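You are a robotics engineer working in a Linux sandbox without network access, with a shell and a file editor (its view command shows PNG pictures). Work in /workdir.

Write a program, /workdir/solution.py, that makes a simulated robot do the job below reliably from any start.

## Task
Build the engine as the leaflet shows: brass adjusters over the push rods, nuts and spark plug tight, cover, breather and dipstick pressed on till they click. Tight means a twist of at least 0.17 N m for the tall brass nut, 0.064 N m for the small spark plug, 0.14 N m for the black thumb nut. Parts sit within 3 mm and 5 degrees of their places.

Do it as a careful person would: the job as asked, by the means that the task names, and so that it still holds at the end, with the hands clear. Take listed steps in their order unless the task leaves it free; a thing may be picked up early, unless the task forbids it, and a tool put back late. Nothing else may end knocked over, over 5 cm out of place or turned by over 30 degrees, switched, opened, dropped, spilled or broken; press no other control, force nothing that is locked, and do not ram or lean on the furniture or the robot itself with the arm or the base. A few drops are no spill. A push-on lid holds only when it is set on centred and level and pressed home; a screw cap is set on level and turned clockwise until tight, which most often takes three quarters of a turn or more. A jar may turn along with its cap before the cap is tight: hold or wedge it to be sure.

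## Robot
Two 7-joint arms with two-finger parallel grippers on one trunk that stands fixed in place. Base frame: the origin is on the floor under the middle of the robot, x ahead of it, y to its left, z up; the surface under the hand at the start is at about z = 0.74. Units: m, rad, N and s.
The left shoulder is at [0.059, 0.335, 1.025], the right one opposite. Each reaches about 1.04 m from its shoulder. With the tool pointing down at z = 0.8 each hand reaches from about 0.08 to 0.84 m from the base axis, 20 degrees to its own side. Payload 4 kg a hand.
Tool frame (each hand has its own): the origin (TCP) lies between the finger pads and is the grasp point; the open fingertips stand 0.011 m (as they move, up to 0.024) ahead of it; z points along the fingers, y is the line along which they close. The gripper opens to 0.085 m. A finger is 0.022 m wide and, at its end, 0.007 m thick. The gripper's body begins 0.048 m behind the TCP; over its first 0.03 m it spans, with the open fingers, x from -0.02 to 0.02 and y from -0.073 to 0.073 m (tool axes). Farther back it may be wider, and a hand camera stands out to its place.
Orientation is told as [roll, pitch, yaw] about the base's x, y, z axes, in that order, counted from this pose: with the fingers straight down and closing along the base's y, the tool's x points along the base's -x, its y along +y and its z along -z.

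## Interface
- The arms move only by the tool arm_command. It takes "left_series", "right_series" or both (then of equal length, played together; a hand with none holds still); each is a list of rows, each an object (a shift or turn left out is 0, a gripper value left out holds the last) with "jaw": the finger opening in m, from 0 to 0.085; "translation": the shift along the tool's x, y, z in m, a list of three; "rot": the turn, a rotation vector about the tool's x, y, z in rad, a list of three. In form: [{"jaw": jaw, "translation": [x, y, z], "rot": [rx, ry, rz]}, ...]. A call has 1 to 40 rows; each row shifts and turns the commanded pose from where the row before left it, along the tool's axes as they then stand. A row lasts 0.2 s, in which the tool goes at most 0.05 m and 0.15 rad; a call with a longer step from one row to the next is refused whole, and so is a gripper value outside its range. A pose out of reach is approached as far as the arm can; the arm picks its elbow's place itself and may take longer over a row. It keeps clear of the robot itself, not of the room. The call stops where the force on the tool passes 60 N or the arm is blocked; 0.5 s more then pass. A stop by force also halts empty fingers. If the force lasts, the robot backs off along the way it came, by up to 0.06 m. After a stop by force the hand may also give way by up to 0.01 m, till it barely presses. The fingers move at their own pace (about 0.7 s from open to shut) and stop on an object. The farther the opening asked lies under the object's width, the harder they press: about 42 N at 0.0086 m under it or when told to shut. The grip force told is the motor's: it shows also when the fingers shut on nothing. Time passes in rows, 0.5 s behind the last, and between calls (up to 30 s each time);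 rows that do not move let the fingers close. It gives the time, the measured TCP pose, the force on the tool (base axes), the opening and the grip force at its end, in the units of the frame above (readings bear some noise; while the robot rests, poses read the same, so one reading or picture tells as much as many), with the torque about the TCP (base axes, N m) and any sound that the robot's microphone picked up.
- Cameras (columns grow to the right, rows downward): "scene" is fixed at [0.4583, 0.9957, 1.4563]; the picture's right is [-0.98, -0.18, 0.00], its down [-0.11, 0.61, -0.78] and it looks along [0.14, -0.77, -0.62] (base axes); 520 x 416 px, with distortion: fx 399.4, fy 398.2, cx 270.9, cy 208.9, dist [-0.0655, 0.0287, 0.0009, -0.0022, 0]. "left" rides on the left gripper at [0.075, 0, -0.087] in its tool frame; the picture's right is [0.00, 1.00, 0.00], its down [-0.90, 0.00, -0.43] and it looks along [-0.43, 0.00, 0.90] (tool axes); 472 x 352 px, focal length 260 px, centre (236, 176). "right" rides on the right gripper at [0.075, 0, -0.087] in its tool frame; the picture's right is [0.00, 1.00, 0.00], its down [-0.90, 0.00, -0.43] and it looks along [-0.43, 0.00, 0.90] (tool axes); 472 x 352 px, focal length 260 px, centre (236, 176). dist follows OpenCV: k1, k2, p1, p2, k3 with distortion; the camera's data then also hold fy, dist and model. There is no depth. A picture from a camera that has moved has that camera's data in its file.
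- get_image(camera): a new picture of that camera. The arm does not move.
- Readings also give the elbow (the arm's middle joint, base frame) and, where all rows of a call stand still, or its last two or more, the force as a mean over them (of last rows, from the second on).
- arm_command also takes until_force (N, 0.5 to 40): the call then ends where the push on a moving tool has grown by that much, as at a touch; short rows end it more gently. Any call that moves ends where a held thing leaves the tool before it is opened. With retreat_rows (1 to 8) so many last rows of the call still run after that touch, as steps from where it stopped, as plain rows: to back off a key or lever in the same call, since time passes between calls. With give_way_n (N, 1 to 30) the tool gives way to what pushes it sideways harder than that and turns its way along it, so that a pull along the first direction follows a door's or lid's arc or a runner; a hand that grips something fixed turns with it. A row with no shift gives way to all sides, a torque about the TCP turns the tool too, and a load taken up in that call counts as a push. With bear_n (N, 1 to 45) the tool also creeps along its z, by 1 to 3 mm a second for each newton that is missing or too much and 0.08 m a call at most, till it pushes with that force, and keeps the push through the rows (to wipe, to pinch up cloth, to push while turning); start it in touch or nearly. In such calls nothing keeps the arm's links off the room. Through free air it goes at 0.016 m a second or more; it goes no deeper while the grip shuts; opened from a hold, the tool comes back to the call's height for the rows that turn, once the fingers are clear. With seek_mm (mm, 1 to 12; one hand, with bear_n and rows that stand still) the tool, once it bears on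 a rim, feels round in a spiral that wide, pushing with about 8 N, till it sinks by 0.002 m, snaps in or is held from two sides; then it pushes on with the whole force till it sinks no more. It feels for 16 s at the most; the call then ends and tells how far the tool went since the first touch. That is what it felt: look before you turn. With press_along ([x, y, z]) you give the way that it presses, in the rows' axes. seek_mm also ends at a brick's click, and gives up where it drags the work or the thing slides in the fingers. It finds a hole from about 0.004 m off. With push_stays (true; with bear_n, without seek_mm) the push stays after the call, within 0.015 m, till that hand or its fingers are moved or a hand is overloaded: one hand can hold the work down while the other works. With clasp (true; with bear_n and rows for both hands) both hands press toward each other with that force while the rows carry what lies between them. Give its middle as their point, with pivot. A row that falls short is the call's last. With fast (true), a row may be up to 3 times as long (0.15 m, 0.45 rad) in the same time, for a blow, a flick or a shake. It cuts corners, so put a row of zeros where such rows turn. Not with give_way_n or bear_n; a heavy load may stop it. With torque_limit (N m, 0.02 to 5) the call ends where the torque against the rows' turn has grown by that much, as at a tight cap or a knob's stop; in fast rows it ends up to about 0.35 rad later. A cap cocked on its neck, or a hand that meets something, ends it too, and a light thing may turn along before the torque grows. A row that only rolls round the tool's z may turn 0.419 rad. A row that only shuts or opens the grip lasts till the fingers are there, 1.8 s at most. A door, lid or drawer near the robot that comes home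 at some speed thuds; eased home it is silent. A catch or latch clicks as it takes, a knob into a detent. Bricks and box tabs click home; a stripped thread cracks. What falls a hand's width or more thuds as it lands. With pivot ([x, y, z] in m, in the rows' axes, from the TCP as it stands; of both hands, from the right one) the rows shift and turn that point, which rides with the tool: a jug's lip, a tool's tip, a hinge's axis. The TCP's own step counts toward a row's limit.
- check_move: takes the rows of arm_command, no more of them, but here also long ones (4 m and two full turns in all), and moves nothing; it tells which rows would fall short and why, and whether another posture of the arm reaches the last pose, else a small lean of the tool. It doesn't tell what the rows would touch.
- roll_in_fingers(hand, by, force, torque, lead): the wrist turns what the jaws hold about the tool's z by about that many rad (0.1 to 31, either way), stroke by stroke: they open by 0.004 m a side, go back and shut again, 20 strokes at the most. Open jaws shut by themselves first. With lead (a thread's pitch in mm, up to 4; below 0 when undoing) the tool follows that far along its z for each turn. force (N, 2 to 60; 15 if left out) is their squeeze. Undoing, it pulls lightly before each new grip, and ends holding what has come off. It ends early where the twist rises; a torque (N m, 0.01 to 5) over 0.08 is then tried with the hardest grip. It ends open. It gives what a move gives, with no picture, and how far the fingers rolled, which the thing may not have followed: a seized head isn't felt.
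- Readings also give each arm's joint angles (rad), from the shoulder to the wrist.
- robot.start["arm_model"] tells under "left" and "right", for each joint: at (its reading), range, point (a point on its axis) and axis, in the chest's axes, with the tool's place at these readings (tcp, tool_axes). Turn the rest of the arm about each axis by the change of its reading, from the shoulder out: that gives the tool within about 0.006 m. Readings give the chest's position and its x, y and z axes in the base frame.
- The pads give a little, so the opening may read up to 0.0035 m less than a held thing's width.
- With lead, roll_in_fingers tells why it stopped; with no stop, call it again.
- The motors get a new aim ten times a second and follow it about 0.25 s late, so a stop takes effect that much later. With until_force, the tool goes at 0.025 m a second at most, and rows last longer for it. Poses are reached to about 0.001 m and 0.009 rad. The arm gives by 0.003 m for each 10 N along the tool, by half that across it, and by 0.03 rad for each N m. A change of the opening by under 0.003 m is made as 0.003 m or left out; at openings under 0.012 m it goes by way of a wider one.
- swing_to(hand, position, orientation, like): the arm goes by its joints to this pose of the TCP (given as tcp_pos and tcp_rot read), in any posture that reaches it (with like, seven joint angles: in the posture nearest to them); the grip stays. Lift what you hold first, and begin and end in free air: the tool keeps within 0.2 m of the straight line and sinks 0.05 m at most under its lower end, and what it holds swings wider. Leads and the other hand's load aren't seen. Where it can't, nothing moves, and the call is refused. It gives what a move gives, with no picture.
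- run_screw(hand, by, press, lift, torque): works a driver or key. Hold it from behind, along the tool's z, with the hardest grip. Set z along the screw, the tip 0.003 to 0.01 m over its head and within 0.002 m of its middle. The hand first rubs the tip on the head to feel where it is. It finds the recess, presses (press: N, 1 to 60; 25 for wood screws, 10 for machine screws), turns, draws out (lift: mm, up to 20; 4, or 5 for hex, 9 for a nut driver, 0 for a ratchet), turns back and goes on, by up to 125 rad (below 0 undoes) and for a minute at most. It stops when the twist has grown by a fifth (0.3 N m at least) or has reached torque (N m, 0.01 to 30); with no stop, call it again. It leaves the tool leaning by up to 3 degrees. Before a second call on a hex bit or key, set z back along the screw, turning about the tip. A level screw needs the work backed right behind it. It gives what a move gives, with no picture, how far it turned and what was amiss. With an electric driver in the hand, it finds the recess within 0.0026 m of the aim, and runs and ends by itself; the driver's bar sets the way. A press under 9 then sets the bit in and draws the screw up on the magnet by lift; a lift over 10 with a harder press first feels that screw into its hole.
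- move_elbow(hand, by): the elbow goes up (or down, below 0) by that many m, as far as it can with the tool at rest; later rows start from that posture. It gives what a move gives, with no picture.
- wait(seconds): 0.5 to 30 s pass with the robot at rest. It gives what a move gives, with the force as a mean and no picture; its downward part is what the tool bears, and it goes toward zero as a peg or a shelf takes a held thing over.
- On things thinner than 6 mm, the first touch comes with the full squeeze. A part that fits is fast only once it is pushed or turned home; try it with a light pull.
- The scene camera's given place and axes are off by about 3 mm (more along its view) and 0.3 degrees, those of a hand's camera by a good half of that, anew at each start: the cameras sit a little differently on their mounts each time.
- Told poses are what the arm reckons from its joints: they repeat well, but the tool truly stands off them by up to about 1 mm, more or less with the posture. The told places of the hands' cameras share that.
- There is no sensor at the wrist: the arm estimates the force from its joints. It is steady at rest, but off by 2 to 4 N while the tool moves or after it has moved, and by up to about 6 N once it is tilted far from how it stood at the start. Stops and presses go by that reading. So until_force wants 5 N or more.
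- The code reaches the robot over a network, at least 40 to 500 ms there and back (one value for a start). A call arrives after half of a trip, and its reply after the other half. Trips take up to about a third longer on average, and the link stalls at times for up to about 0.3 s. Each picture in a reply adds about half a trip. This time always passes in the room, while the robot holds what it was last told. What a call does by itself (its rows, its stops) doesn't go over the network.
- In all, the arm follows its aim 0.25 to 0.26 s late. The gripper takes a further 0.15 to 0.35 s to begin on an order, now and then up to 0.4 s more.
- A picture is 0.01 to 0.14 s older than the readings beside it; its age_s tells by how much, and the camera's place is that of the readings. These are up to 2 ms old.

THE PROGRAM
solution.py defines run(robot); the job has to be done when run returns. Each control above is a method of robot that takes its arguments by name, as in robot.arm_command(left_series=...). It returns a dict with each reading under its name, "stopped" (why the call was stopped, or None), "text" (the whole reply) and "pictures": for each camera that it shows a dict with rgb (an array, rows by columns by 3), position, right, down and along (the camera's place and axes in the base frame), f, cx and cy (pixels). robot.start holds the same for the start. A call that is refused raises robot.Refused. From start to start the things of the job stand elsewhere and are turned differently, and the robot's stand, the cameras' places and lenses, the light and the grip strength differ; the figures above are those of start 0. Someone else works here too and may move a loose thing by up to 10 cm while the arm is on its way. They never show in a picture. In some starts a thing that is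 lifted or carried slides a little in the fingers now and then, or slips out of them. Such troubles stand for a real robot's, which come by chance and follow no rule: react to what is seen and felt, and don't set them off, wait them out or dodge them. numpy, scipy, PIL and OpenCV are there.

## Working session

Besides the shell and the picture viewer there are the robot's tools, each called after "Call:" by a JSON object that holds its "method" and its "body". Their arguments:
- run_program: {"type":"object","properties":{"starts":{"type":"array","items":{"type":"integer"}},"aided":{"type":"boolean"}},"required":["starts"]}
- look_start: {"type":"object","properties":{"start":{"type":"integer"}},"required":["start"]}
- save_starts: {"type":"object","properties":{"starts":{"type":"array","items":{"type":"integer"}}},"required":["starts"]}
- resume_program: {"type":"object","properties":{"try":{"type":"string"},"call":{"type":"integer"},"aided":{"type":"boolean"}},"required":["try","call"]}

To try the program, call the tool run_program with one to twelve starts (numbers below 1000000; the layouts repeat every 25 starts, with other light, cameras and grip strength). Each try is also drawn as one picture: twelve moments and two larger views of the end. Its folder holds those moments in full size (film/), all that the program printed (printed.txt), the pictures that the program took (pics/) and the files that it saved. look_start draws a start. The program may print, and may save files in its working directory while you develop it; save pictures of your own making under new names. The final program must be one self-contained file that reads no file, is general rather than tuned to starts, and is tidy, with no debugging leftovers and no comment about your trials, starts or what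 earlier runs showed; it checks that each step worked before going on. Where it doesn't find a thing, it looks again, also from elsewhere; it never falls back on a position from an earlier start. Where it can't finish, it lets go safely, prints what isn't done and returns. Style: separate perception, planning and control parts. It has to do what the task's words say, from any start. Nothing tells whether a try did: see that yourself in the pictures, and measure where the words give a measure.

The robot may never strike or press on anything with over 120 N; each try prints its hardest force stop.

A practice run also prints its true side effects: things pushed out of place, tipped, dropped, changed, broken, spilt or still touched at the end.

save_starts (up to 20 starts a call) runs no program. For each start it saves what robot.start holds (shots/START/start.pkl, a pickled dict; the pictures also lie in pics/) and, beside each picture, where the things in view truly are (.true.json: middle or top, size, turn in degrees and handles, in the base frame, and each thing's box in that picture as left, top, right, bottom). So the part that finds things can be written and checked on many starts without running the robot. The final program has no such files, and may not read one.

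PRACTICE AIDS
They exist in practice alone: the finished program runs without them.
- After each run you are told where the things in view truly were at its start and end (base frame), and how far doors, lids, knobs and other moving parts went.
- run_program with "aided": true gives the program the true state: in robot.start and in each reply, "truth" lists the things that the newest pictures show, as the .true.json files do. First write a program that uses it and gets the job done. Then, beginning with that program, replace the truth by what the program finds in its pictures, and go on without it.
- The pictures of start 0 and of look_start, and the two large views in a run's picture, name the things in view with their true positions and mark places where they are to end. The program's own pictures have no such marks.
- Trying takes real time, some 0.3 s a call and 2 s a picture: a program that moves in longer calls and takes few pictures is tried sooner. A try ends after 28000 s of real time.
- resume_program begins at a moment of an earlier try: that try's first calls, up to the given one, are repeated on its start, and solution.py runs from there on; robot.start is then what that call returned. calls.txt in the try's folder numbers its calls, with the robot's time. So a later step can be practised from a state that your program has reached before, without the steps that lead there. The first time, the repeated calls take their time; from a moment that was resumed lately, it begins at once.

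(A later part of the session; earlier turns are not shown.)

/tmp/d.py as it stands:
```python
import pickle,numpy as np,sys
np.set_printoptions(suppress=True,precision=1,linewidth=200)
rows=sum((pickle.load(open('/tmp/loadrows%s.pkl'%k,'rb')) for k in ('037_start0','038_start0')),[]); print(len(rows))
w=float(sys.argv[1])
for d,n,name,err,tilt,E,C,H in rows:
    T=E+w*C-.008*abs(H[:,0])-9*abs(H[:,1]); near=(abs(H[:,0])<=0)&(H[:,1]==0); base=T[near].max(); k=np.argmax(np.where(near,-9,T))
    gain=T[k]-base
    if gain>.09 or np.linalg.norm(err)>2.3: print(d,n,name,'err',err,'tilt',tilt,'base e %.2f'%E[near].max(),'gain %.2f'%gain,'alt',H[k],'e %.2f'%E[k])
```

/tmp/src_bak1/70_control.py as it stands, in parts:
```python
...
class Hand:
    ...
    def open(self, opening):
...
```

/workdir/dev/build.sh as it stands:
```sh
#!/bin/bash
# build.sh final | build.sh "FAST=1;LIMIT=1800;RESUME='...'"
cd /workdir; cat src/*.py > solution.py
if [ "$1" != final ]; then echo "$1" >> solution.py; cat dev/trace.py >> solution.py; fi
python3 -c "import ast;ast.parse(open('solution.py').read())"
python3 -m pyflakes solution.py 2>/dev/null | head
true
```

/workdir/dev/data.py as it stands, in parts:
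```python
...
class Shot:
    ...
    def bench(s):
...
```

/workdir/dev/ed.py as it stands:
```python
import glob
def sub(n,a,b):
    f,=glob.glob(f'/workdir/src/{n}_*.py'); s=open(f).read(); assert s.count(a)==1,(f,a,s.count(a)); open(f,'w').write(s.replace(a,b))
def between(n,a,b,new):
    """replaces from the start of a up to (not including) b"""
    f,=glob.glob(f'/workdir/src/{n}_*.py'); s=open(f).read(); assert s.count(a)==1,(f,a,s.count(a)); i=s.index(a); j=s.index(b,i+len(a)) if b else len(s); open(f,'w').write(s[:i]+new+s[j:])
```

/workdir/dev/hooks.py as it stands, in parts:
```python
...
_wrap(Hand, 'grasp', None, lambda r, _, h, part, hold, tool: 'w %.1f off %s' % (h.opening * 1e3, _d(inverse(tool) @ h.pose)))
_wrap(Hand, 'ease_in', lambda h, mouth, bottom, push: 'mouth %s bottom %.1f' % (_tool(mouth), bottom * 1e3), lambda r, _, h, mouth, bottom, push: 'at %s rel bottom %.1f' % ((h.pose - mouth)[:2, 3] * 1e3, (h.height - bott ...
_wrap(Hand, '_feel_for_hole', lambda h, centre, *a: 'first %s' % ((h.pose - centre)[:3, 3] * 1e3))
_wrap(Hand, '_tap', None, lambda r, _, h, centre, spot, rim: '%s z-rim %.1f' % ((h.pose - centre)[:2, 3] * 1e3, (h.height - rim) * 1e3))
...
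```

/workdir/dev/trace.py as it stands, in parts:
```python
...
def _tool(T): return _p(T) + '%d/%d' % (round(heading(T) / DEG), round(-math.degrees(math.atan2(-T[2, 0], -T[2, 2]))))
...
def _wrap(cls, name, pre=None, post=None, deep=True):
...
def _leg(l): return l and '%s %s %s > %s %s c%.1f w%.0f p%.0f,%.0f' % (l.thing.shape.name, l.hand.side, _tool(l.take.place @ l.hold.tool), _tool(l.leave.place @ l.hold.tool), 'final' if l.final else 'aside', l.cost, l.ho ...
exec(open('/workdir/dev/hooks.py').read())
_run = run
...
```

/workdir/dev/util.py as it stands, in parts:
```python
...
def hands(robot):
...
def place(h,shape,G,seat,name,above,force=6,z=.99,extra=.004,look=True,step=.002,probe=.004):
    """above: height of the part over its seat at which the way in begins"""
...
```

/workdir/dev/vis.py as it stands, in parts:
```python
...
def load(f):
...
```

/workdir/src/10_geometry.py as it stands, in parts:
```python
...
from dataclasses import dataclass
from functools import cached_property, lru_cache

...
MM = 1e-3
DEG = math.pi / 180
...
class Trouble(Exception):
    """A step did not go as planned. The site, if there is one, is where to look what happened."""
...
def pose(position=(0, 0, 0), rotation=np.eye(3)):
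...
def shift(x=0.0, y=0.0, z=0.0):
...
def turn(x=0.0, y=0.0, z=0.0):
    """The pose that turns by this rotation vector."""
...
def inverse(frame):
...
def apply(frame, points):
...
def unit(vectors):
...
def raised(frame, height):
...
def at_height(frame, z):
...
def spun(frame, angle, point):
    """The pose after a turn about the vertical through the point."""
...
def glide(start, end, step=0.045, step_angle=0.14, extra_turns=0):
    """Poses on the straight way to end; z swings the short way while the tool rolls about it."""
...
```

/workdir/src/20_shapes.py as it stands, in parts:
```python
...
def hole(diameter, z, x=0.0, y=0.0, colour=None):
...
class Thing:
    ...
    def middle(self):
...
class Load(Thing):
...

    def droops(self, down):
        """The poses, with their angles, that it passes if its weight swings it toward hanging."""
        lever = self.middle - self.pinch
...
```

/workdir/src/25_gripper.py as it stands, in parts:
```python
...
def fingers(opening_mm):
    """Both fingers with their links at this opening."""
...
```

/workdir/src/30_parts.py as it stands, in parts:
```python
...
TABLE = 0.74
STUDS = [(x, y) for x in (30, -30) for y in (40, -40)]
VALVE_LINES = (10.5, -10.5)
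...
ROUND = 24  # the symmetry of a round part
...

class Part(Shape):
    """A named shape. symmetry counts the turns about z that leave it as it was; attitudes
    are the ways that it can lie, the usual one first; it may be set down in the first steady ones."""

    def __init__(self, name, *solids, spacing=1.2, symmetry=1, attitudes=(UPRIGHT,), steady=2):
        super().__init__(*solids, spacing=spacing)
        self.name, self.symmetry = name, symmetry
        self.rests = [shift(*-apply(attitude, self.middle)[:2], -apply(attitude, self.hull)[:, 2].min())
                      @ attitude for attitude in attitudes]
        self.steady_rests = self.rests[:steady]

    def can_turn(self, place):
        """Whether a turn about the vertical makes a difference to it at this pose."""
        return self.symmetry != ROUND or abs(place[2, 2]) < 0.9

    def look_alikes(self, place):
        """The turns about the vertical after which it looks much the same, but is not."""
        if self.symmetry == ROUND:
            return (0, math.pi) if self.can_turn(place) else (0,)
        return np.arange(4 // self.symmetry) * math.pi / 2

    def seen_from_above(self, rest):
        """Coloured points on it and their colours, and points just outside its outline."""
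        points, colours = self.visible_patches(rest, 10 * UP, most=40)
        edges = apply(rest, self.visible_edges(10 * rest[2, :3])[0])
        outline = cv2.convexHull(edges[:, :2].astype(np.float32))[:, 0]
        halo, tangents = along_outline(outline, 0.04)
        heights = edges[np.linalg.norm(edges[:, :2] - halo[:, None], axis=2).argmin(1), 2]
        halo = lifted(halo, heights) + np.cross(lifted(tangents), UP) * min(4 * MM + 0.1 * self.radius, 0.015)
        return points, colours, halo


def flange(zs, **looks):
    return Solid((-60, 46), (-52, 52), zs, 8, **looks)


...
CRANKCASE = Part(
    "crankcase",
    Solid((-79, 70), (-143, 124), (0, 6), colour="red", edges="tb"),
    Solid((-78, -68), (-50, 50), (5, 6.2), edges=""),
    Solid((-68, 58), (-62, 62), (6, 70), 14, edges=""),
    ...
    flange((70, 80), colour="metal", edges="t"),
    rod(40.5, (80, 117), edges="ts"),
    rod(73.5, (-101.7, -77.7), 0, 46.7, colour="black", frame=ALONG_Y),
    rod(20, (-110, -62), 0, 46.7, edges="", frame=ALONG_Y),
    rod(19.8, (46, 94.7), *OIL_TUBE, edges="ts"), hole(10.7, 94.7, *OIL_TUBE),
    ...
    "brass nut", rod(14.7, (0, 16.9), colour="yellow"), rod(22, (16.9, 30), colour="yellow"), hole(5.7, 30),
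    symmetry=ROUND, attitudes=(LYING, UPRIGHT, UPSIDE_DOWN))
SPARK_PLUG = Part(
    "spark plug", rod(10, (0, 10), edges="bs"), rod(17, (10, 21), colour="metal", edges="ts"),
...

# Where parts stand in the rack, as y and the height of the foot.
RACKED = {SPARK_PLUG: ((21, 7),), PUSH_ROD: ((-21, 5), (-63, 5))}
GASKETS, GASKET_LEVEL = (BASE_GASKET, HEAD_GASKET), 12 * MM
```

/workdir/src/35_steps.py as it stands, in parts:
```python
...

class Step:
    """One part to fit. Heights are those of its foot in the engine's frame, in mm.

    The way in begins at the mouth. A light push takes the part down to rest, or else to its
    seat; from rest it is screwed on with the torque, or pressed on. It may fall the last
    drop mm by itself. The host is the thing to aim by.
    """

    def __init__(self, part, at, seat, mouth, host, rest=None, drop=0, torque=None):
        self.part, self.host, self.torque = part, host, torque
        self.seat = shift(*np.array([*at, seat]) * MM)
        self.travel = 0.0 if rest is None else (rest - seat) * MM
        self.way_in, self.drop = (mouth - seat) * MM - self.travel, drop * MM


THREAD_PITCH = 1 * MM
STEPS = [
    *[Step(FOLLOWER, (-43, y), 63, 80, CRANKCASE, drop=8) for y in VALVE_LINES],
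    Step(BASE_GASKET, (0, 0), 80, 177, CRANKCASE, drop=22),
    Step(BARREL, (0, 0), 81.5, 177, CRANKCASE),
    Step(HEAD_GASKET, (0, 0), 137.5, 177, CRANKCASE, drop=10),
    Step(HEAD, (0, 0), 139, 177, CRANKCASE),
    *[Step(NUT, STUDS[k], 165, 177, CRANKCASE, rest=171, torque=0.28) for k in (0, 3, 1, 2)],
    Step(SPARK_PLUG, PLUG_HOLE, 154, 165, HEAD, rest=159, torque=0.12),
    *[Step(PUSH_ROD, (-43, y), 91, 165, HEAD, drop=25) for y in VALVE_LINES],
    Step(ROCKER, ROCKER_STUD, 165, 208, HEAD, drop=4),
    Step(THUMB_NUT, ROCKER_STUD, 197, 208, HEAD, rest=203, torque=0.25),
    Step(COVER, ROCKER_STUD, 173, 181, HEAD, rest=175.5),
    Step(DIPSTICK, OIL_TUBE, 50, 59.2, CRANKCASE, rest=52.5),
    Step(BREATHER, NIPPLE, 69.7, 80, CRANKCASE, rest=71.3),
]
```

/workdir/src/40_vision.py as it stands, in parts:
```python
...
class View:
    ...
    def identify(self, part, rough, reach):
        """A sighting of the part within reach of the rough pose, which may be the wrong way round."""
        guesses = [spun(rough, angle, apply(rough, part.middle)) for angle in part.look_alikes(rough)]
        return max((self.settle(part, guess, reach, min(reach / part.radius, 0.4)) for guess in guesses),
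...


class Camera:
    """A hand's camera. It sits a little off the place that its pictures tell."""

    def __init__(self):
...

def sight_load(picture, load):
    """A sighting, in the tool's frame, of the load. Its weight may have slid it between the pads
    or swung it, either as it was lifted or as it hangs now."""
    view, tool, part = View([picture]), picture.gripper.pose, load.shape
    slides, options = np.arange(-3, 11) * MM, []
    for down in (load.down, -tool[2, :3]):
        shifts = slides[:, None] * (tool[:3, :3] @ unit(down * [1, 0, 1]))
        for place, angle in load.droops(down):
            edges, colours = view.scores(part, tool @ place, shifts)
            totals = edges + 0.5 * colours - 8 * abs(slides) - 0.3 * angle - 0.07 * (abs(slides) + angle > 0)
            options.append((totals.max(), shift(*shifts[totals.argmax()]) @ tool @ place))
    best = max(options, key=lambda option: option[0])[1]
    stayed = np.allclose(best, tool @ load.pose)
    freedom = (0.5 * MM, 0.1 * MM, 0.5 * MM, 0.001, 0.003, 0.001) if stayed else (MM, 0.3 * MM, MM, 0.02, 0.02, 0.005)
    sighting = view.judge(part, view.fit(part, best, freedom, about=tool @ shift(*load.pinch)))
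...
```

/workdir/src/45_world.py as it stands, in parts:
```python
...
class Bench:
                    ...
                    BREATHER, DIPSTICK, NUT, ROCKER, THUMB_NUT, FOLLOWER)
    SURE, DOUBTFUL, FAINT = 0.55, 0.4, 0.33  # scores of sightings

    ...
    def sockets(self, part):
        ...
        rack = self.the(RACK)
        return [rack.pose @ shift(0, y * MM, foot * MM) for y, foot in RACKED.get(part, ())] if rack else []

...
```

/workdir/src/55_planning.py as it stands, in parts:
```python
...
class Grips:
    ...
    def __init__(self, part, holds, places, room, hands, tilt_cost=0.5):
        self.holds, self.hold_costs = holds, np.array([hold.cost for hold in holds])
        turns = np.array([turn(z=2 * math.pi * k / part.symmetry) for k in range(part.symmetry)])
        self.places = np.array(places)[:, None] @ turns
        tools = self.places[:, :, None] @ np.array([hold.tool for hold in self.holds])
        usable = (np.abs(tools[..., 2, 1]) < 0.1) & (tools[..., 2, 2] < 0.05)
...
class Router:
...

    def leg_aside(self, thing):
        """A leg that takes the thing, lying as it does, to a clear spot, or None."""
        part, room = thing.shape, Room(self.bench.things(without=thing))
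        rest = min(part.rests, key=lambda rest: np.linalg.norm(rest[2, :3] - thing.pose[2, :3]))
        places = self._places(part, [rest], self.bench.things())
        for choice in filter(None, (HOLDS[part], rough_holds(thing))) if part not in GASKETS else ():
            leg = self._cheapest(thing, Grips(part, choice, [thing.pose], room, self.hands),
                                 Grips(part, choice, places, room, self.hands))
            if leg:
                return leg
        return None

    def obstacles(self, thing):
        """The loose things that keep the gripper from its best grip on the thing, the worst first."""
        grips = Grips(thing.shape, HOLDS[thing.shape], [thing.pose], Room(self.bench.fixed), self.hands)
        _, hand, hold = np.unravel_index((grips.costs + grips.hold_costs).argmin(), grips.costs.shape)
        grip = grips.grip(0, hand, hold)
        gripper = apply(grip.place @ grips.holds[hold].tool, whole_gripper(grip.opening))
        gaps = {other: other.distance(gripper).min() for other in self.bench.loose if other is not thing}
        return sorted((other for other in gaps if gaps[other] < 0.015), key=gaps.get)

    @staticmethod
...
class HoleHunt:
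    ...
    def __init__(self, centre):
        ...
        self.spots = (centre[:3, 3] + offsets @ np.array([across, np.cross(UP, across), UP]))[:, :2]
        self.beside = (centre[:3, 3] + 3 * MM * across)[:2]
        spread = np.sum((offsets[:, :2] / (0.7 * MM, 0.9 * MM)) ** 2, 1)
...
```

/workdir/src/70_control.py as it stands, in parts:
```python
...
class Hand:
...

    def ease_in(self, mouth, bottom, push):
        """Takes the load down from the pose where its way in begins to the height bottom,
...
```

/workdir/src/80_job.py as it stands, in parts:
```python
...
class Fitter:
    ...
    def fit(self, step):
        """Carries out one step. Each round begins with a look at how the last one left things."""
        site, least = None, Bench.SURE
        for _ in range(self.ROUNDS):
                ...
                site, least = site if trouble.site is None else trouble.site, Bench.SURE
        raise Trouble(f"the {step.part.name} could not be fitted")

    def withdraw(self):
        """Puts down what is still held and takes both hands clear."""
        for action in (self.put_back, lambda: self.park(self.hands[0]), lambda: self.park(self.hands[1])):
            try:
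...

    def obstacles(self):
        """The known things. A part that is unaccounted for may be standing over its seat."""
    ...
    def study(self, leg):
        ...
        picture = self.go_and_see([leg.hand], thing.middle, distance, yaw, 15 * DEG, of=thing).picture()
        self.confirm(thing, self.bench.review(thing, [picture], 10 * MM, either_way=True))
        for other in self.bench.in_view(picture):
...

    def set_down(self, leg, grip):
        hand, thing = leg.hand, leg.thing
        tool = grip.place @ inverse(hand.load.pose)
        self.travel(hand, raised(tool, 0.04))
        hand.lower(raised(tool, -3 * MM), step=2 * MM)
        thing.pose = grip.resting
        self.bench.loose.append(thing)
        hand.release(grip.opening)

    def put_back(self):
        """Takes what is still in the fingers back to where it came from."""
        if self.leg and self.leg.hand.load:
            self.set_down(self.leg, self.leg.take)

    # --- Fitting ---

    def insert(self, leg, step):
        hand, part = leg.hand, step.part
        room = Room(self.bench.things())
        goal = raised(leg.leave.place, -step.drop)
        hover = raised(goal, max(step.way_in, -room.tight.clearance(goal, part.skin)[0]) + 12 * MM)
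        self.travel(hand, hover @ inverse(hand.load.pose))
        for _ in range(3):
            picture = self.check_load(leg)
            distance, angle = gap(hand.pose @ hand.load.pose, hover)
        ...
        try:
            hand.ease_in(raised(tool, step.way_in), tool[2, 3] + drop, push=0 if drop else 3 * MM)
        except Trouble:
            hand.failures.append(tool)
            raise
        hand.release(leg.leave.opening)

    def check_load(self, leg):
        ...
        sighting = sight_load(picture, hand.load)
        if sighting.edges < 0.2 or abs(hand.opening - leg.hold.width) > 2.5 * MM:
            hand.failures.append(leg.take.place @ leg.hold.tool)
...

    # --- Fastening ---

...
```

```bash
cd /workdir && rm -rf /tmp/src_bak3 && cp -r src /tmp/src_bak3 && python3 /tmp/d.py 0 | head -60; grep -h "ease_in ->" runs/03[78]*/log.txt | awk '{print $NF}' | sort -n | uniq -c | head -60 | tr '\n' ';'; grep -n -B3 "slipped" runs/03[78]*/log.txt | cut -c1-220 | head -70
```

```text
109
037_start0 156 barrel err [ 0.2  1.4 -5.1] tilt 1 base e 0.28 gain 0.10 alt [-3.  0.  0.  0.  3.] e 0.40
037_start107 370 brass nut err [-0.1  2.2 -1.4] tilt 3 base e 0.33 gain 0.33 alt [ 2.   0.  -0.5 -1.9 -0. ] e 0.68
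037_start111 60 cam follower err [-2.2  0.6  0.3] tilt 1 base e 0.14 gain 0.26 alt [ 5.  0.  0.  0. -5.] e 0.44
038_start0 110 base gasket err [0.4 0.2 4. ] tilt 2 base e 0.35 gain 0.31 alt [ 5.  0.  0. -0. -5.] e 0.70
038_start0 133 barrel err [-0.  -1.3  7. ] tilt 1 base e 0.18 gain 0.45 alt [ 6.  0. -0. -0. -6.] e 0.69
038_start106 248 brass nut err [ 1.1 -0.1 -0.2] tilt 0 base e 0.62 gain 0.10 alt [-1.   0.  -0.7 -0.7 -0. ] e 0.72
038_start106 329 brass nut err [ 0.2 -0.1  0.3] tilt 1 base e 0.59 gain 0.15 alt [-1.   0.  -0.3  1.  -0. ] e 0.74
038_start106 548 push rod err [ 2.1 -1.8 -5.7] tilt 3 base e 0.61 gain -0.01 alt [ 5.   0.   4.3 -2.5 -0. ] e 0.64
038_start106 637 push rod err [ 2.9 -1.7 -2.1] tilt 3 base e 0.62 gain -0.01 alt [ 3.   0.   2.6 -1.5 -0. ] e 0.63
038_start111 273 brass nut err [-1.  -0.2 -2.3] tilt 14 base e 0.29 gain 0.07 alt [-3.  0.  0.  0.  3.] e 0.38
038_start111 674 dipstick err [nan nan nan] tilt None base e 0.38 gain 0.30 alt [ 2.   0.  -1.   1.7  0. ] e 0.70
      1 -3.9;      1 -3.8;      1 -2.8;      1 -2.0;      1 -1.9;      1 -1.8;      1 -1.5;      1 -1.4;      2 -1.3;      1 -1.2;      3 -1.1;      2 -1.0;      1 -0.9;      1 -0.8;      1 -0.7;      3 -0.6;      9 -0.5;      7 -0.4;      2 -0.3;      4 -0.2;      8 -0.1;      3 -0.0;      3 0.0;      2 0.1;      6 0.2;      7 0.3;      5 0.4;      1 0.5;      3 0.7;      2 0.8;      4 1.0;      4 1.1;      1 1.4;      1 1.5;      2 1.6;      1 1.7;      1 1.9;      1 2.0;      1 2.1;runs/037_start0/log.txt-61- 132   273    grasp -> w 14.8 off [0.2 0.1 0.2](0.0 0.0 0.3)
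runs/037_start0/log.txt-62- 133   275   insert 
runs/037_start0/log.txt-63- 135   277       ! arm_command ['heard: thud', 'stopped in row 8 (left hand): the held thing left the tool; the commanded pose is now the measured one']
runs/037_start0/log.txt:64: 135   277     TROUBLE in _fly Trouble the barrel slipped out
--
runs/037_start0/log.txt-159- 275   557    grasp -> w 21.8 off [0.4 -0.5 -0.1](-0.0 0.0 0.2)
runs/037_start0/log.txt-160- 276   560   set_down [305.0 -100.0 750.9](127.3 -0.0 127.3)
runs/037_start0/log.txt-161- 278   562       ! arm_command ['heard: thud', 'stopped in row 6 (left hand): the held thing left the tool; the commanded pose is now the measured one']
runs/037_start0/log.txt:162: 278   562     TROUBLE in _fly Trouble the brass nut slipped out
--
runs/038_start0/log.txt-171- 278   551    grasp -> w 21.8 off [1.1 -0.5 0.3](-0.4 0.0 -0.2)
runs/038_start0/log.txt-172- 279   553   set_down [312.5 -113.0 750.9](-90.7 -52.4 -90.7)
runs/038_start0/log.txt-173- 281   558       ! arm_command ['heard: thud', 'stopped in row 21 (left hand): the held thing left the tool; the commanded pose is now the measured one']
runs/038_start0/log.txt:174: 281   558     TROUBLE in _fly Trouble the brass nut slipped out
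--
runs/038_start0/log.txt-400- 631  1358    refine -> rocker cover by [-0.  0.  0.] T[-0.2  0.6  0.5] tilt 0/0
runs/038_start0/log.txt-401- 635  1366    grasp -> w 48.1 off [-0.1 0.2 -0.0](0.1 -0.0 -0.1)
runs/038_start0/log.txt-402- 636  1367      ! arm_command ['stopped in row 6 (left hand): the held thing left the tool; the commanded pose is now the measured one']
runs/038_start0/log.txt:403: 636  1367    TROUBLE in pick_up Trouble the rocker cover slipped out
--
runs/038_start111/log.txt-62- 120   234    grasp -> w 14.8 off [0.3 0.1 0.3](-0.1 0.0 -0.2)
runs/038_start111/log.txt-63- 121   236   insert 
runs/038_start111/log.txt-64- 123   238       ! arm_command ['heard: thud', 'stopped in row 6 (left hand): the held thing left the tool; the commanded pose is now the measured one']
runs/038_start111/log.txt:65: 123   238     TROUBLE in _fly Trouble the barrel slipped out
--
runs/038_start111/log.txt-158- 247   476    refine -> brass nut by [0.1 0.1 0. ] T[ 0.2  0.3 -0.1] tilt 90/90
runs/038_start111/log.txt-159- 251   484    grasp -> w 22.0 off [0.4 0.1 0.8](-0.1 -0.1 0.1)
runs/038_start111/log.txt-160- 252   486      ! arm_command ['stopped in row 7 (right hand): the held thing left the tool; the commanded pose is now the measured one']
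runs/038_start111/log.txt:161: 252   486    TROUBLE in pick_up Trouble the brass nut slipped out
```

```bash
cd /workdir && cat > /tmp/e1.py <<'EOF'
exec(open('/workdir/dev/ed.py').read())
# 1 load
between(20,'''
    def droops(self, down):''',None,'')
between(40,'def sight_load(picture, load):',None,'''def sight_load(picture, load):
    """A sighting, in the tool's frame, of the load. It may sit a little off between the pads,
    or its weight may have slid it further, either as it was lifted or as it hangs now."""
    view, tool, part = View([picture]), picture.gripper.pose, load.shape
    slides = [unit(down * [1, 0, 1]) * k * MM for down in (load.down, -tool[2, :3]) for k in range(3, 11)]
    offsets = np.vstack([grid((2 * MM, 0, 2 * MM), MM), slides])
    shifts, lengths = offsets @ tool[:3, :3].T, np.linalg.norm(offsets, axis=1) / MM
    edges = view.scores(part, tool @ load.pose, shifts)[0]
    best = np.argmax(edges - np.minimum(0.06 * lengths, 0.17 + 0.008 * lengths))
    freedom = (0.5 * MM, 0.1 * MM, 0.5 * MM, 0.001, 0.003, 0.001)
    seen = view.fit(part, shift(*shifts[best]) @ tool @ load.pose, freedom, about=tool @ shift(*load.pinch))
    sighting = view.judge(part, seen)
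    return Sighting(inverse(tool) @ seen, sighting.edges, sighting.colours)
''')
sub(80,'sighting.edges < 0.2 or','sighting.edges < 0.15 or')

# 2 rim
between(70,'    def ease_in(self, mouth','    # --- Fastening ---','''    def gauge(self, mouth):
        """Sets the load on the rim beside its hole, and gives the mouth's pose at the height felt there."""
        beside = pose([*HoleHunt(mouth).beside, mouth[2, 3]], mouth[:3, :3])
        self.move(at_height(beside, self.aim[2, 3]))
        self.lower(raised(beside, 5 * MM), step=2.5 * MM)
        touched, rim = not self.lower(raised(beside, -10 * MM)), self.height
        self.move(raised(self.aim, 3 * MM))
        return at_height(mouth, rim) if touched else mouth

    def ease_in(self, mouth, depth, push):
        """Takes the load down by depth from the pose where its way in begins, and by up to push
        beyond. Where it comes down on a rim, it feels for the hole. True if it went in."""
        self.move(at_height(mouth, self.aim[2, 3]))
        self.lower(raised(mouth, 2 * MM), step=2.5 * MM)
        for _ in range(3):
            self.lower(raised(mouth, -depth - push))
            if mouth[2, 3] - self.height > min(depth - 2.5 * MM, max(8 * MM, depth - 10 * MM)):
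                return True
            if not self._feel_for_hole(mouth):
                break
            mouth = pose([*self.pose[:2, 3], mouth[2, 3]], mouth[:3, :3])
        return False

    def _feel_for_hole(self, centre, taps=30):
        """Taps round the centre until the load sinks. True if it does."""
        hunt, first = HoleHunt(centre), self.pose[:3, 3]
        self._tap(centre, hunt.beside, first[2])
        rim = max(self.height, first[2])
        hunt.miss(first[:2], rim - first[2])
        for _ in range(taps):
            self._tap(centre, hunt.next_try(), rim)
            if self.height < rim - 3 * MM:
                return True
            hunt.miss(self.pose[:2, 3], rim - self.height)
        return False

    def _tap(self, facing, spot, rim):
        above = pose([*spot, rim + 2.5 * MM], facing[:3, :3])
        lifted_off = at_height(self.aim, above[2, 3])
        self.send(glide(self.aim, lifted_off) + glide(lifted_off, above) + [above])
        self.send(glide(self.aim, at_height(above, rim - 4.5 * MM), MM), until_force=self.TOUCH)

''')
sub(55,'3 * MM * across)[:2]','4 * MM * across)[:2]')
between(80,'''        try:
            hand.ease_in(''','        hand.release(leg.leave.opening)','''        mouth = raised(tool, step.way_in)
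        if step.shallow:
            mouth = hand.gauge(mouth)
        if not hand.ease_in(mouth, step.way_in - drop, push=0 if drop else 3 * MM):
            hand.failures.append(tool)
            raise Trouble(f"the {part.name} finds no way in")
''')
between(35,'class Step:',None,'''class Step:
    """One part to fit. Heights are those of its foot in the engine's frame, in mm.

    The way in begins at the mouth; where it is shallow, the mouth's height is felt first. A light
    push takes the part down to rest, or else to its seat; from rest it is screwed on with the
    torque, or pressed on. It may fall the last drop mm by itself. The host is the thing to aim by.
    A sighting of the fitted part has at least the score shows.
    """

    def __init__(self, part, at, seat, mouth, host, rest=None, drop=0, torque=None, shallow=False, shows=0.5):
        self.part, self.host, self.torque, self.shallow, self.shows = part, host, torque, shallow, shows
        self.seat = shift(*np.array([*at, seat]) * MM)
        self.travel = 0.0 if rest is None else (rest - seat) * MM
        self.way_in, self.drop = (mouth - seat) * MM - self.travel, drop * MM


THREAD_PITCH = 1 * MM
STEPS = [
    *[Step(FOLLOWER, (-43, y), 63, 80, CRANKCASE, drop=8, shallow=True) for y in VALVE_LINES],
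    Step(BASE_GASKET, (0, 0), 80, 177, CRANKCASE, drop=22),
    Step(BARREL, (0, 0), 81.5, 177, CRANKCASE),
    Step(HEAD_GASKET, (0, 0), 137.5, 177, CRANKCASE, drop=10),
    Step(HEAD, (0, 0), 139, 177, CRANKCASE),
    *[Step(NUT, STUDS[k], 165, 177, CRANKCASE, rest=171, torque=0.28, shallow=True) for k in (0, 3, 1, 2)],
    Step(SPARK_PLUG, PLUG_HOLE, 154, 165, HEAD, rest=159, torque=0.12, shallow=True),
    *[Step(PUSH_ROD, (-43, y), 91, 165, HEAD, drop=40, shows=0.38) for y in VALVE_LINES],
    Step(ROCKER, ROCKER_STUD, 165, 208, HEAD, drop=8),
    Step(THUMB_NUT, ROCKER_STUD, 197, 208, HEAD, rest=203, torque=0.25, shallow=True),
    Step(COVER, ROCKER_STUD, 173, 181, HEAD, rest=175.5),
    Step(DIPSTICK, OIL_TUBE, 50, 59.2, CRANKCASE, rest=52.5),
    Step(BREATHER, NIPPLE, 69.7, 80, CRANKCASE, rest=71.3, shallow=True),
]
''')

# 3 rods, 6 tipped
between(30,'class Part(Shape):','    def seen_from_above','''class Part(Shape):
    """A named shape. symmetry counts the turns about z that leave it as it was; a reversible one
    is the same end for end. attitudes are the ways that it can lie, the usual one first; it may be
    set down in the first steady ones. Lying, it may also tip by some angle onto its foot."""

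    def __init__(self, name, *solids, spacing=1.2, symmetry=1, reversible=False, attitudes=(UPRIGHT,),
                 steady=2, tips=0.0):
        super().__init__(*solids, spacing=spacing)
        self.name, self.symmetry = name, symmetry
        self.rests = [self._resting(attitude) for attitude in attitudes]
        self.steady_rests = self.rests[:steady]
        self.lying = [self._resting(turn(y=angle) @ LYING) for angle in (0, tips)] if tips else []
        ends = (UPRIGHT, shift(z=2 * self.middle[2]) @ UPSIDE_DOWN)[:1 + reversible]
        self.symmetries = np.array([end @ turn(z=2 * math.pi * k / symmetry) for end in ends for k in range(symmetry)])

    def _resting(self, attitude):
        return shift(*-apply(attitude, self.middle)[:2], -apply(attitude, self.hull)[:, 2].min()) @ attitude

    def can_turn(self, place):
        """Whether a turn about the vertical makes a difference to it at this pose."""
        return self.symmetry != ROUND or abs(place[2, 2]) < 0.9

    def look_alikes(self, place):
        """The poses in which it looks much the same as at this one: turned about the vertical, or tipped."""
        angles = (0, math.pi)[:1 + self.can_turn(place)] if self.symmetry == ROUND else (
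            np.arange(4 // self.symmetry) * math.pi / 2)
        leans = [place]
        if self.lying and self.can_turn(place):
            leans = [place @ inverse(nearest_attitude(self.lying, place)) @ rest for rest in self.lying]
        return [spun(lean, angle, apply(lean, self.middle)) for lean in leans for angle in angles]

''')
sub(30,'''def flange(zs, **looks):''','''def nearest_attitude(rests, place):
    """The one of the rests in which the same side is up as at this pose."""
    return max(rests, key=lambda rest: rest[2, :3] @ place[2, :3])


def flange(zs, **looks):''')
sub(30,'attitudes=(LYING, UPRIGHT, UPSIDE_DOWN))\nSPARK','attitudes=(LYING, UPRIGHT, UPSIDE_DOWN), tips=14 * DEG)\nSPARK')
sub(30,'''edges="ts"),
    symmetry=ROUND, attitudes=(LYING,))
PUSH_ROD''','''edges="ts"),
    symmetry=ROUND, attitudes=(turn(y=-3 * DEG) @ LYING,))
PUSH_ROD''')
sub(30,'''edges="tb"),
    symmetry=ROUND, attitudes=(LYING,))''','''edges="tb"),
    symmetry=ROUND, reversible=True, attitudes=(LYING,))''')
between(40,'        guesses = [spun(rough','\n\nclass Camera','''        return max((self.settle(part, guess, reach, min(reach / part.radius, 0.4)) for guess in part.look_alikes(rough)),
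                   key=lambda sighting: sighting.score)
''')
sub(55,'''        turns = np.array([turn(z=2 * math.pi * k / part.symmetry) for k in range(part.symmetry)])
        self.places = np.array(places)[:, None] @ turns
''','''        self.places = np.array(places)[:, None] @ part.symmetries
''')
between(35,'    PUSH_ROD: (','    ROCKER:','''    PUSH_ROD: (holds((0, 0, 84), 5.9, ((0, 7),), pitches=(0, -15, -30, -45))
               + holds((0, 0, 84), 5.9, ((0, 7),), pitches=(15,), cost=1)
               + holds((0, 0, 78), 5.9, ((0, 2.2),), pitches=(90, -90), cost=1)),
''')

# 4 put back
between(55,'    def leg_aside(self, thing):','    def obstacles','''    def leg_aside(self, thing):
        """A leg that takes the thing, lying as it does, to a clear spot, or None."""
        part, room = thing.shape, Room(self.bench.things(without=thing))
        places = self._places(part, [nearest_attitude(part.rests, thing.pose)], self.bench.things())
        for choice in filter(None, (HOLDS[part], rough_holds(thing))) if part not in GASKETS else ():
            leg = self._cheapest(thing, Grips(part, choice, [thing.pose], room, self.hands),
                                 Grips(part, choice, places, room, self.hands))
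            if leg:
                return leg
        return None

    def refuge(self, leg):
        """Where to leave a thing that cannot go on: at a clear spot, or else where it came from."""
        part, things = leg.thing.shape, self.bench.things()
        places = self._places(part, [nearest_attitude(part.rests, leg.take.resting)], things)
        grips = Grips(part, [leg.hold], places, Room(things), [leg.hand])
        if part in GASKETS or np.isinf(grips.costs.min()):
            return leg.take
        return grips.grip(grips.costs.argmin(), 0, 0)

''')
between(80,'    def set_down(self, leg, grip):','    # --- Fitting ---','''    def set_down(self, leg, grip):
        hand, thing = leg.hand, leg.thing
        thing.pose, tool = grip.resting, grip.place @ inverse(hand.load.pose)
        depth = RACKED[thing.shape][1] if self.bench.is_racked(thing) else 0
        self.travel(hand, raised(tool, depth + 0.04))
        if depth:
            hand.ease_in(raised(tool, depth), depth, push=3 * MM)
        else:
            hand.lower(raised(tool, -3 * MM), step=2 * MM)
        self.bench.loose.append(thing)
        hand.release(grip.opening)

    def put_back(self):
        """Puts down what is still in the fingers."""
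        if self.leg and self.leg.hand.load:
            self.set_down(self.leg, self.router.refuge(self.leg))

    def let_go(self):
        """Lowers what is still in the fingers until it touches, and leaves it there."""
        if self.hand.load:
            self.hand.lower(at_height(self.hand.aim, TABLE), step=4 * MM)
            self.hand.release(self.leg.take.opening)

''')
sub(80,'''        for action in (self.put_back, lambda: self.park(self.hands[0]), lambda: self.park(self.hands[1])):''',
'''        for action in (self.put_back, self.let_go, *(partial(self.park, hand) for hand in self.hands)):''')
sub(10,'cached_property, lru_cache','cached_property, lru_cache, partial')
sub(30,'''# Where parts stand in the rack, as y and the height of the foot.
RACKED = {SPARK_PLUG: ((21, 7),), PUSH_ROD: ((-21, 5), (-63, 5))}''','''# Where parts stand in the rack, and how deep.
RACKED = {SPARK_PLUG: ([shift(0, 21 * MM, 7 * MM)], 10 * MM),
          PUSH_ROD: ([shift(0, y * MM, 5 * MM) for y in (-21, -63)], 28 * MM)}''')
sub(45,'''[rack.pose @ shift(0, y * MM, foot * MM) for y, foot in RACKED.get(part, ())] if rack else []''',
'''[rack.pose @ socket for socket in RACKED[part][0]] if rack and part in RACKED else []''')

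# 7 thresholds
between(80,'        site, least = None, Bench.SURE','        raise Trouble(f"the {step.part.name} could not','''        site = None
        for _ in range(self.ROUNDS):
            try:
                self.put_back()
                if self.is_in_place(step, site, step.shows) or (
                        not self.look_for(step.part, site) and self.is_in_place(step, site, step.shows - 0.07)):
                    return self.fasten(step)
                site = self.carry(step)
            except Trouble as trouble:
                print(f"{step.part.name}: {trouble}")
                site = site if trouble.site is None else trouble.site
''')
sub(80,'self.bench.review(thing, [picture], 10 * MM, either_way=True))','self.bench.review(thing, [picture], 10 * MM, either_way=True, least=Bench.CLEAR))')
sub(45,'SURE, DOUBTFUL, FAINT = 0.55, 0.4, 0.33','SURE, CLEAR, DOUBTFUL, FAINT = 0.55, 0.48, 0.4, 0.33')
EOF
python3 /tmp/e1.py && python3 - <<'EOF'
s=open('/workdir/dev/hooks.py').read()
a=s.index("_wrap(Hand, 'ease_in'"); b=s.index("_wrap(Hand, '_feel_for_hole'")
s=s[:a]+"""_wrap(Hand, 'gauge', None, lambda r, _, h, mouth: 'rim off %.1f' % ((r - mouth)[2, 3] * 1e3))
_wrap(Hand, 'ease_in', lambda h, mouth, depth, push: 'mouth %s depth %.1f' % (_tool(mouth), depth * 1e3), lambda r, _, h, mouth, depth, push: '%s at %s rel bottom %.1f' % (r, (h.pose - mouth)[:2, 3] * 1e3, (h.height - mouth[2, 3] + depth) * 1e3))
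"""+s[b:]
open('/workdir/dev/hooks.py','w').write(s)
EOF
dev/build.sh final; cat dev/t_route.py dev/t_pre.py dev/truthlib.py
```

```text
exec(open('/workdir/dev/t_plan.py').read().split("if __name__")[0])
PARTS={p.name:p for p in Bench.SEARCH_ORDER}
def desc(T): return '%d/%d'%(heading(T)/DEG,np.degrees(np.arctan2(-T[2,0],-T[2,2]))*-1)
for s in map(int,sys.argv[1:]):
    r=R(); r.start=survey(s)[0]; f=Fitter(r); B=f.bench; t0=time.time(); out=[]
    for n,P in pickle.load(open(f'/tmp/bench{s}.pkl','rb')): (B.fixed if PARTS[n] in B.FIXTURES else B.loose).append(Thing(PARTS[n],P))
    for step in STEPS:
        goal=raised(B.seat(step),step.travel); txt=step.part.name.split()[-1][:4]+':'
        for k in range(4):
            try: leg=f.choose(step.part,raised(goal,step.drop))
            except Trouble as e: txt+='NONE'; B.loose.remove(f.loose(step.part)[0]); break
            txt+='%s%s(%s>%s c%.1f p%d,%d)'%('' if leg.thing.shape is step.part else '!'+leg.thing.shape.name,leg.hand.side[0],desc(leg.take.place@leg.hold.tool),desc(leg.leave.place@leg.hold.tool),leg.cost,round((leg.take.opening-leg.hold.width)*1e3),round((leg.leave.opening-leg.hold.width)*1e3))
            if leg.final: B.loose.remove(leg.thing); break
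            leg.thing.pose=leg.leave.resting
        th=Thing(step.part,goal); room=Room(B.things()); B.fixed.append(th)
        try:
            if step.torque: h,T,o=screwing_grip(th,B.seat(step),room,f.hands); txt+=' s%s%s z%.0f'%(h.side[0],desc(T),(T[2,3]-fingertip(o-.01)-goal[2,3])*1e3)
            elif step.travel: h,T=pressing_pose(th,room,f.hands); txt+=' p%s%s'%(h.side[0],desc(T))
        except Trouble as e: txt+=' FAIL '+str(e)
        th.pose=B.seat(step); out.append(txt)
    print(s,'%.0fs'%(time.time()-t0),' '.join(out),flush=True)
exec(open('/workdir/dev/show.py').read())
runs=sys.argv[1:]
for d in runs:
    S=shots(d); out=[]
    for n,s in S.items():
        if s.stack[:1]!=['pick_up']: continue
        b=s.bench(); tool=s.pic.gripper.pose
        th=min(b.loose,key=lambda t:np.linalg.norm((t.middle-tool[:3,3])[:2])+.02*(t.shape is not s.part))
        v=View([s.pic],b.things(th)); sg=v.settle(th.shape,th.pose,3e-3,3e-3/th.shape.radius)
        share=s.pic.share_of(th.shape,th.pose,b.things(th))
        neg=[v.settle(th.shape,shift(*dv)@th.pose,3e-3,3e-3/th.shape.radius) for dv in np.array([[1,0,0],[-1,0,0],[0,1,0],[0,-1,0]])*(.012+th.shape.radius*.6)]
        out.append('%s:%s sh%.1f %.2f/%.2f neg %.2f/%.2f'%(n,th.shape.name[:9],share,sg.edges,sg.colours,max(x.edges for x in neg),max(x.score for x in neg)))
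    print(d); print('\n'.join('  '+' | '.join(out[k:k+4]) for k in range(0,len(out),4)))
SH={'follower':(FOLLOWER,0),'base gasket':(BASE_GASKET,7),'head gasket':(HEAD_GASKET,7),'barrel':(BARREL,7),'cylinder head':(HEAD,7),'brass nut':(NUT,0),'plug':(SPARK_PLUG,0),'push rod':(PUSH_ROD,0),'rocker assembly':(ROCKER,.5),'thumb':(THUMB_NUT,0),'cover':(COVER,0),'dipstick':(DIPSTICK,0),'breather':(BREATHER,0)}
def true_things(lists):
    T={}
    for l in lists:
        for t in l or []:
            if not any(k[0]==t['name'] and np.linalg.norm(np.subtract(k[1],t['centre']))<.004 for k in T): T[(t['name'],tuple(t['centre']))]=t
    out=[]
    for t in T.values():
        k=[k for k in SH if k in t['name']]
        if not k: continue
        s,dx=SH[k[0]]
        if t['tilt']>45: P=shift(*t['centre'])@turn(z=t['yaw']*DEG)@turn(y=-90*DEG)@shift(*-s.middle)
        else: P=shift(*t['centre'][:2],t['foot_top_z'][0])@turn(z=(t['yaw']+90)*DEG)@shift(x=dx*MM)
        out.append((k[0],s,P))
    return out
def survey(s):
    st,v=pickle.load(open(f'/workdir/runs/033_start{s}/survey.pkl','rb'))
    return st,v,true_things([o['truth'] for o in v]+[st['truth']])
```

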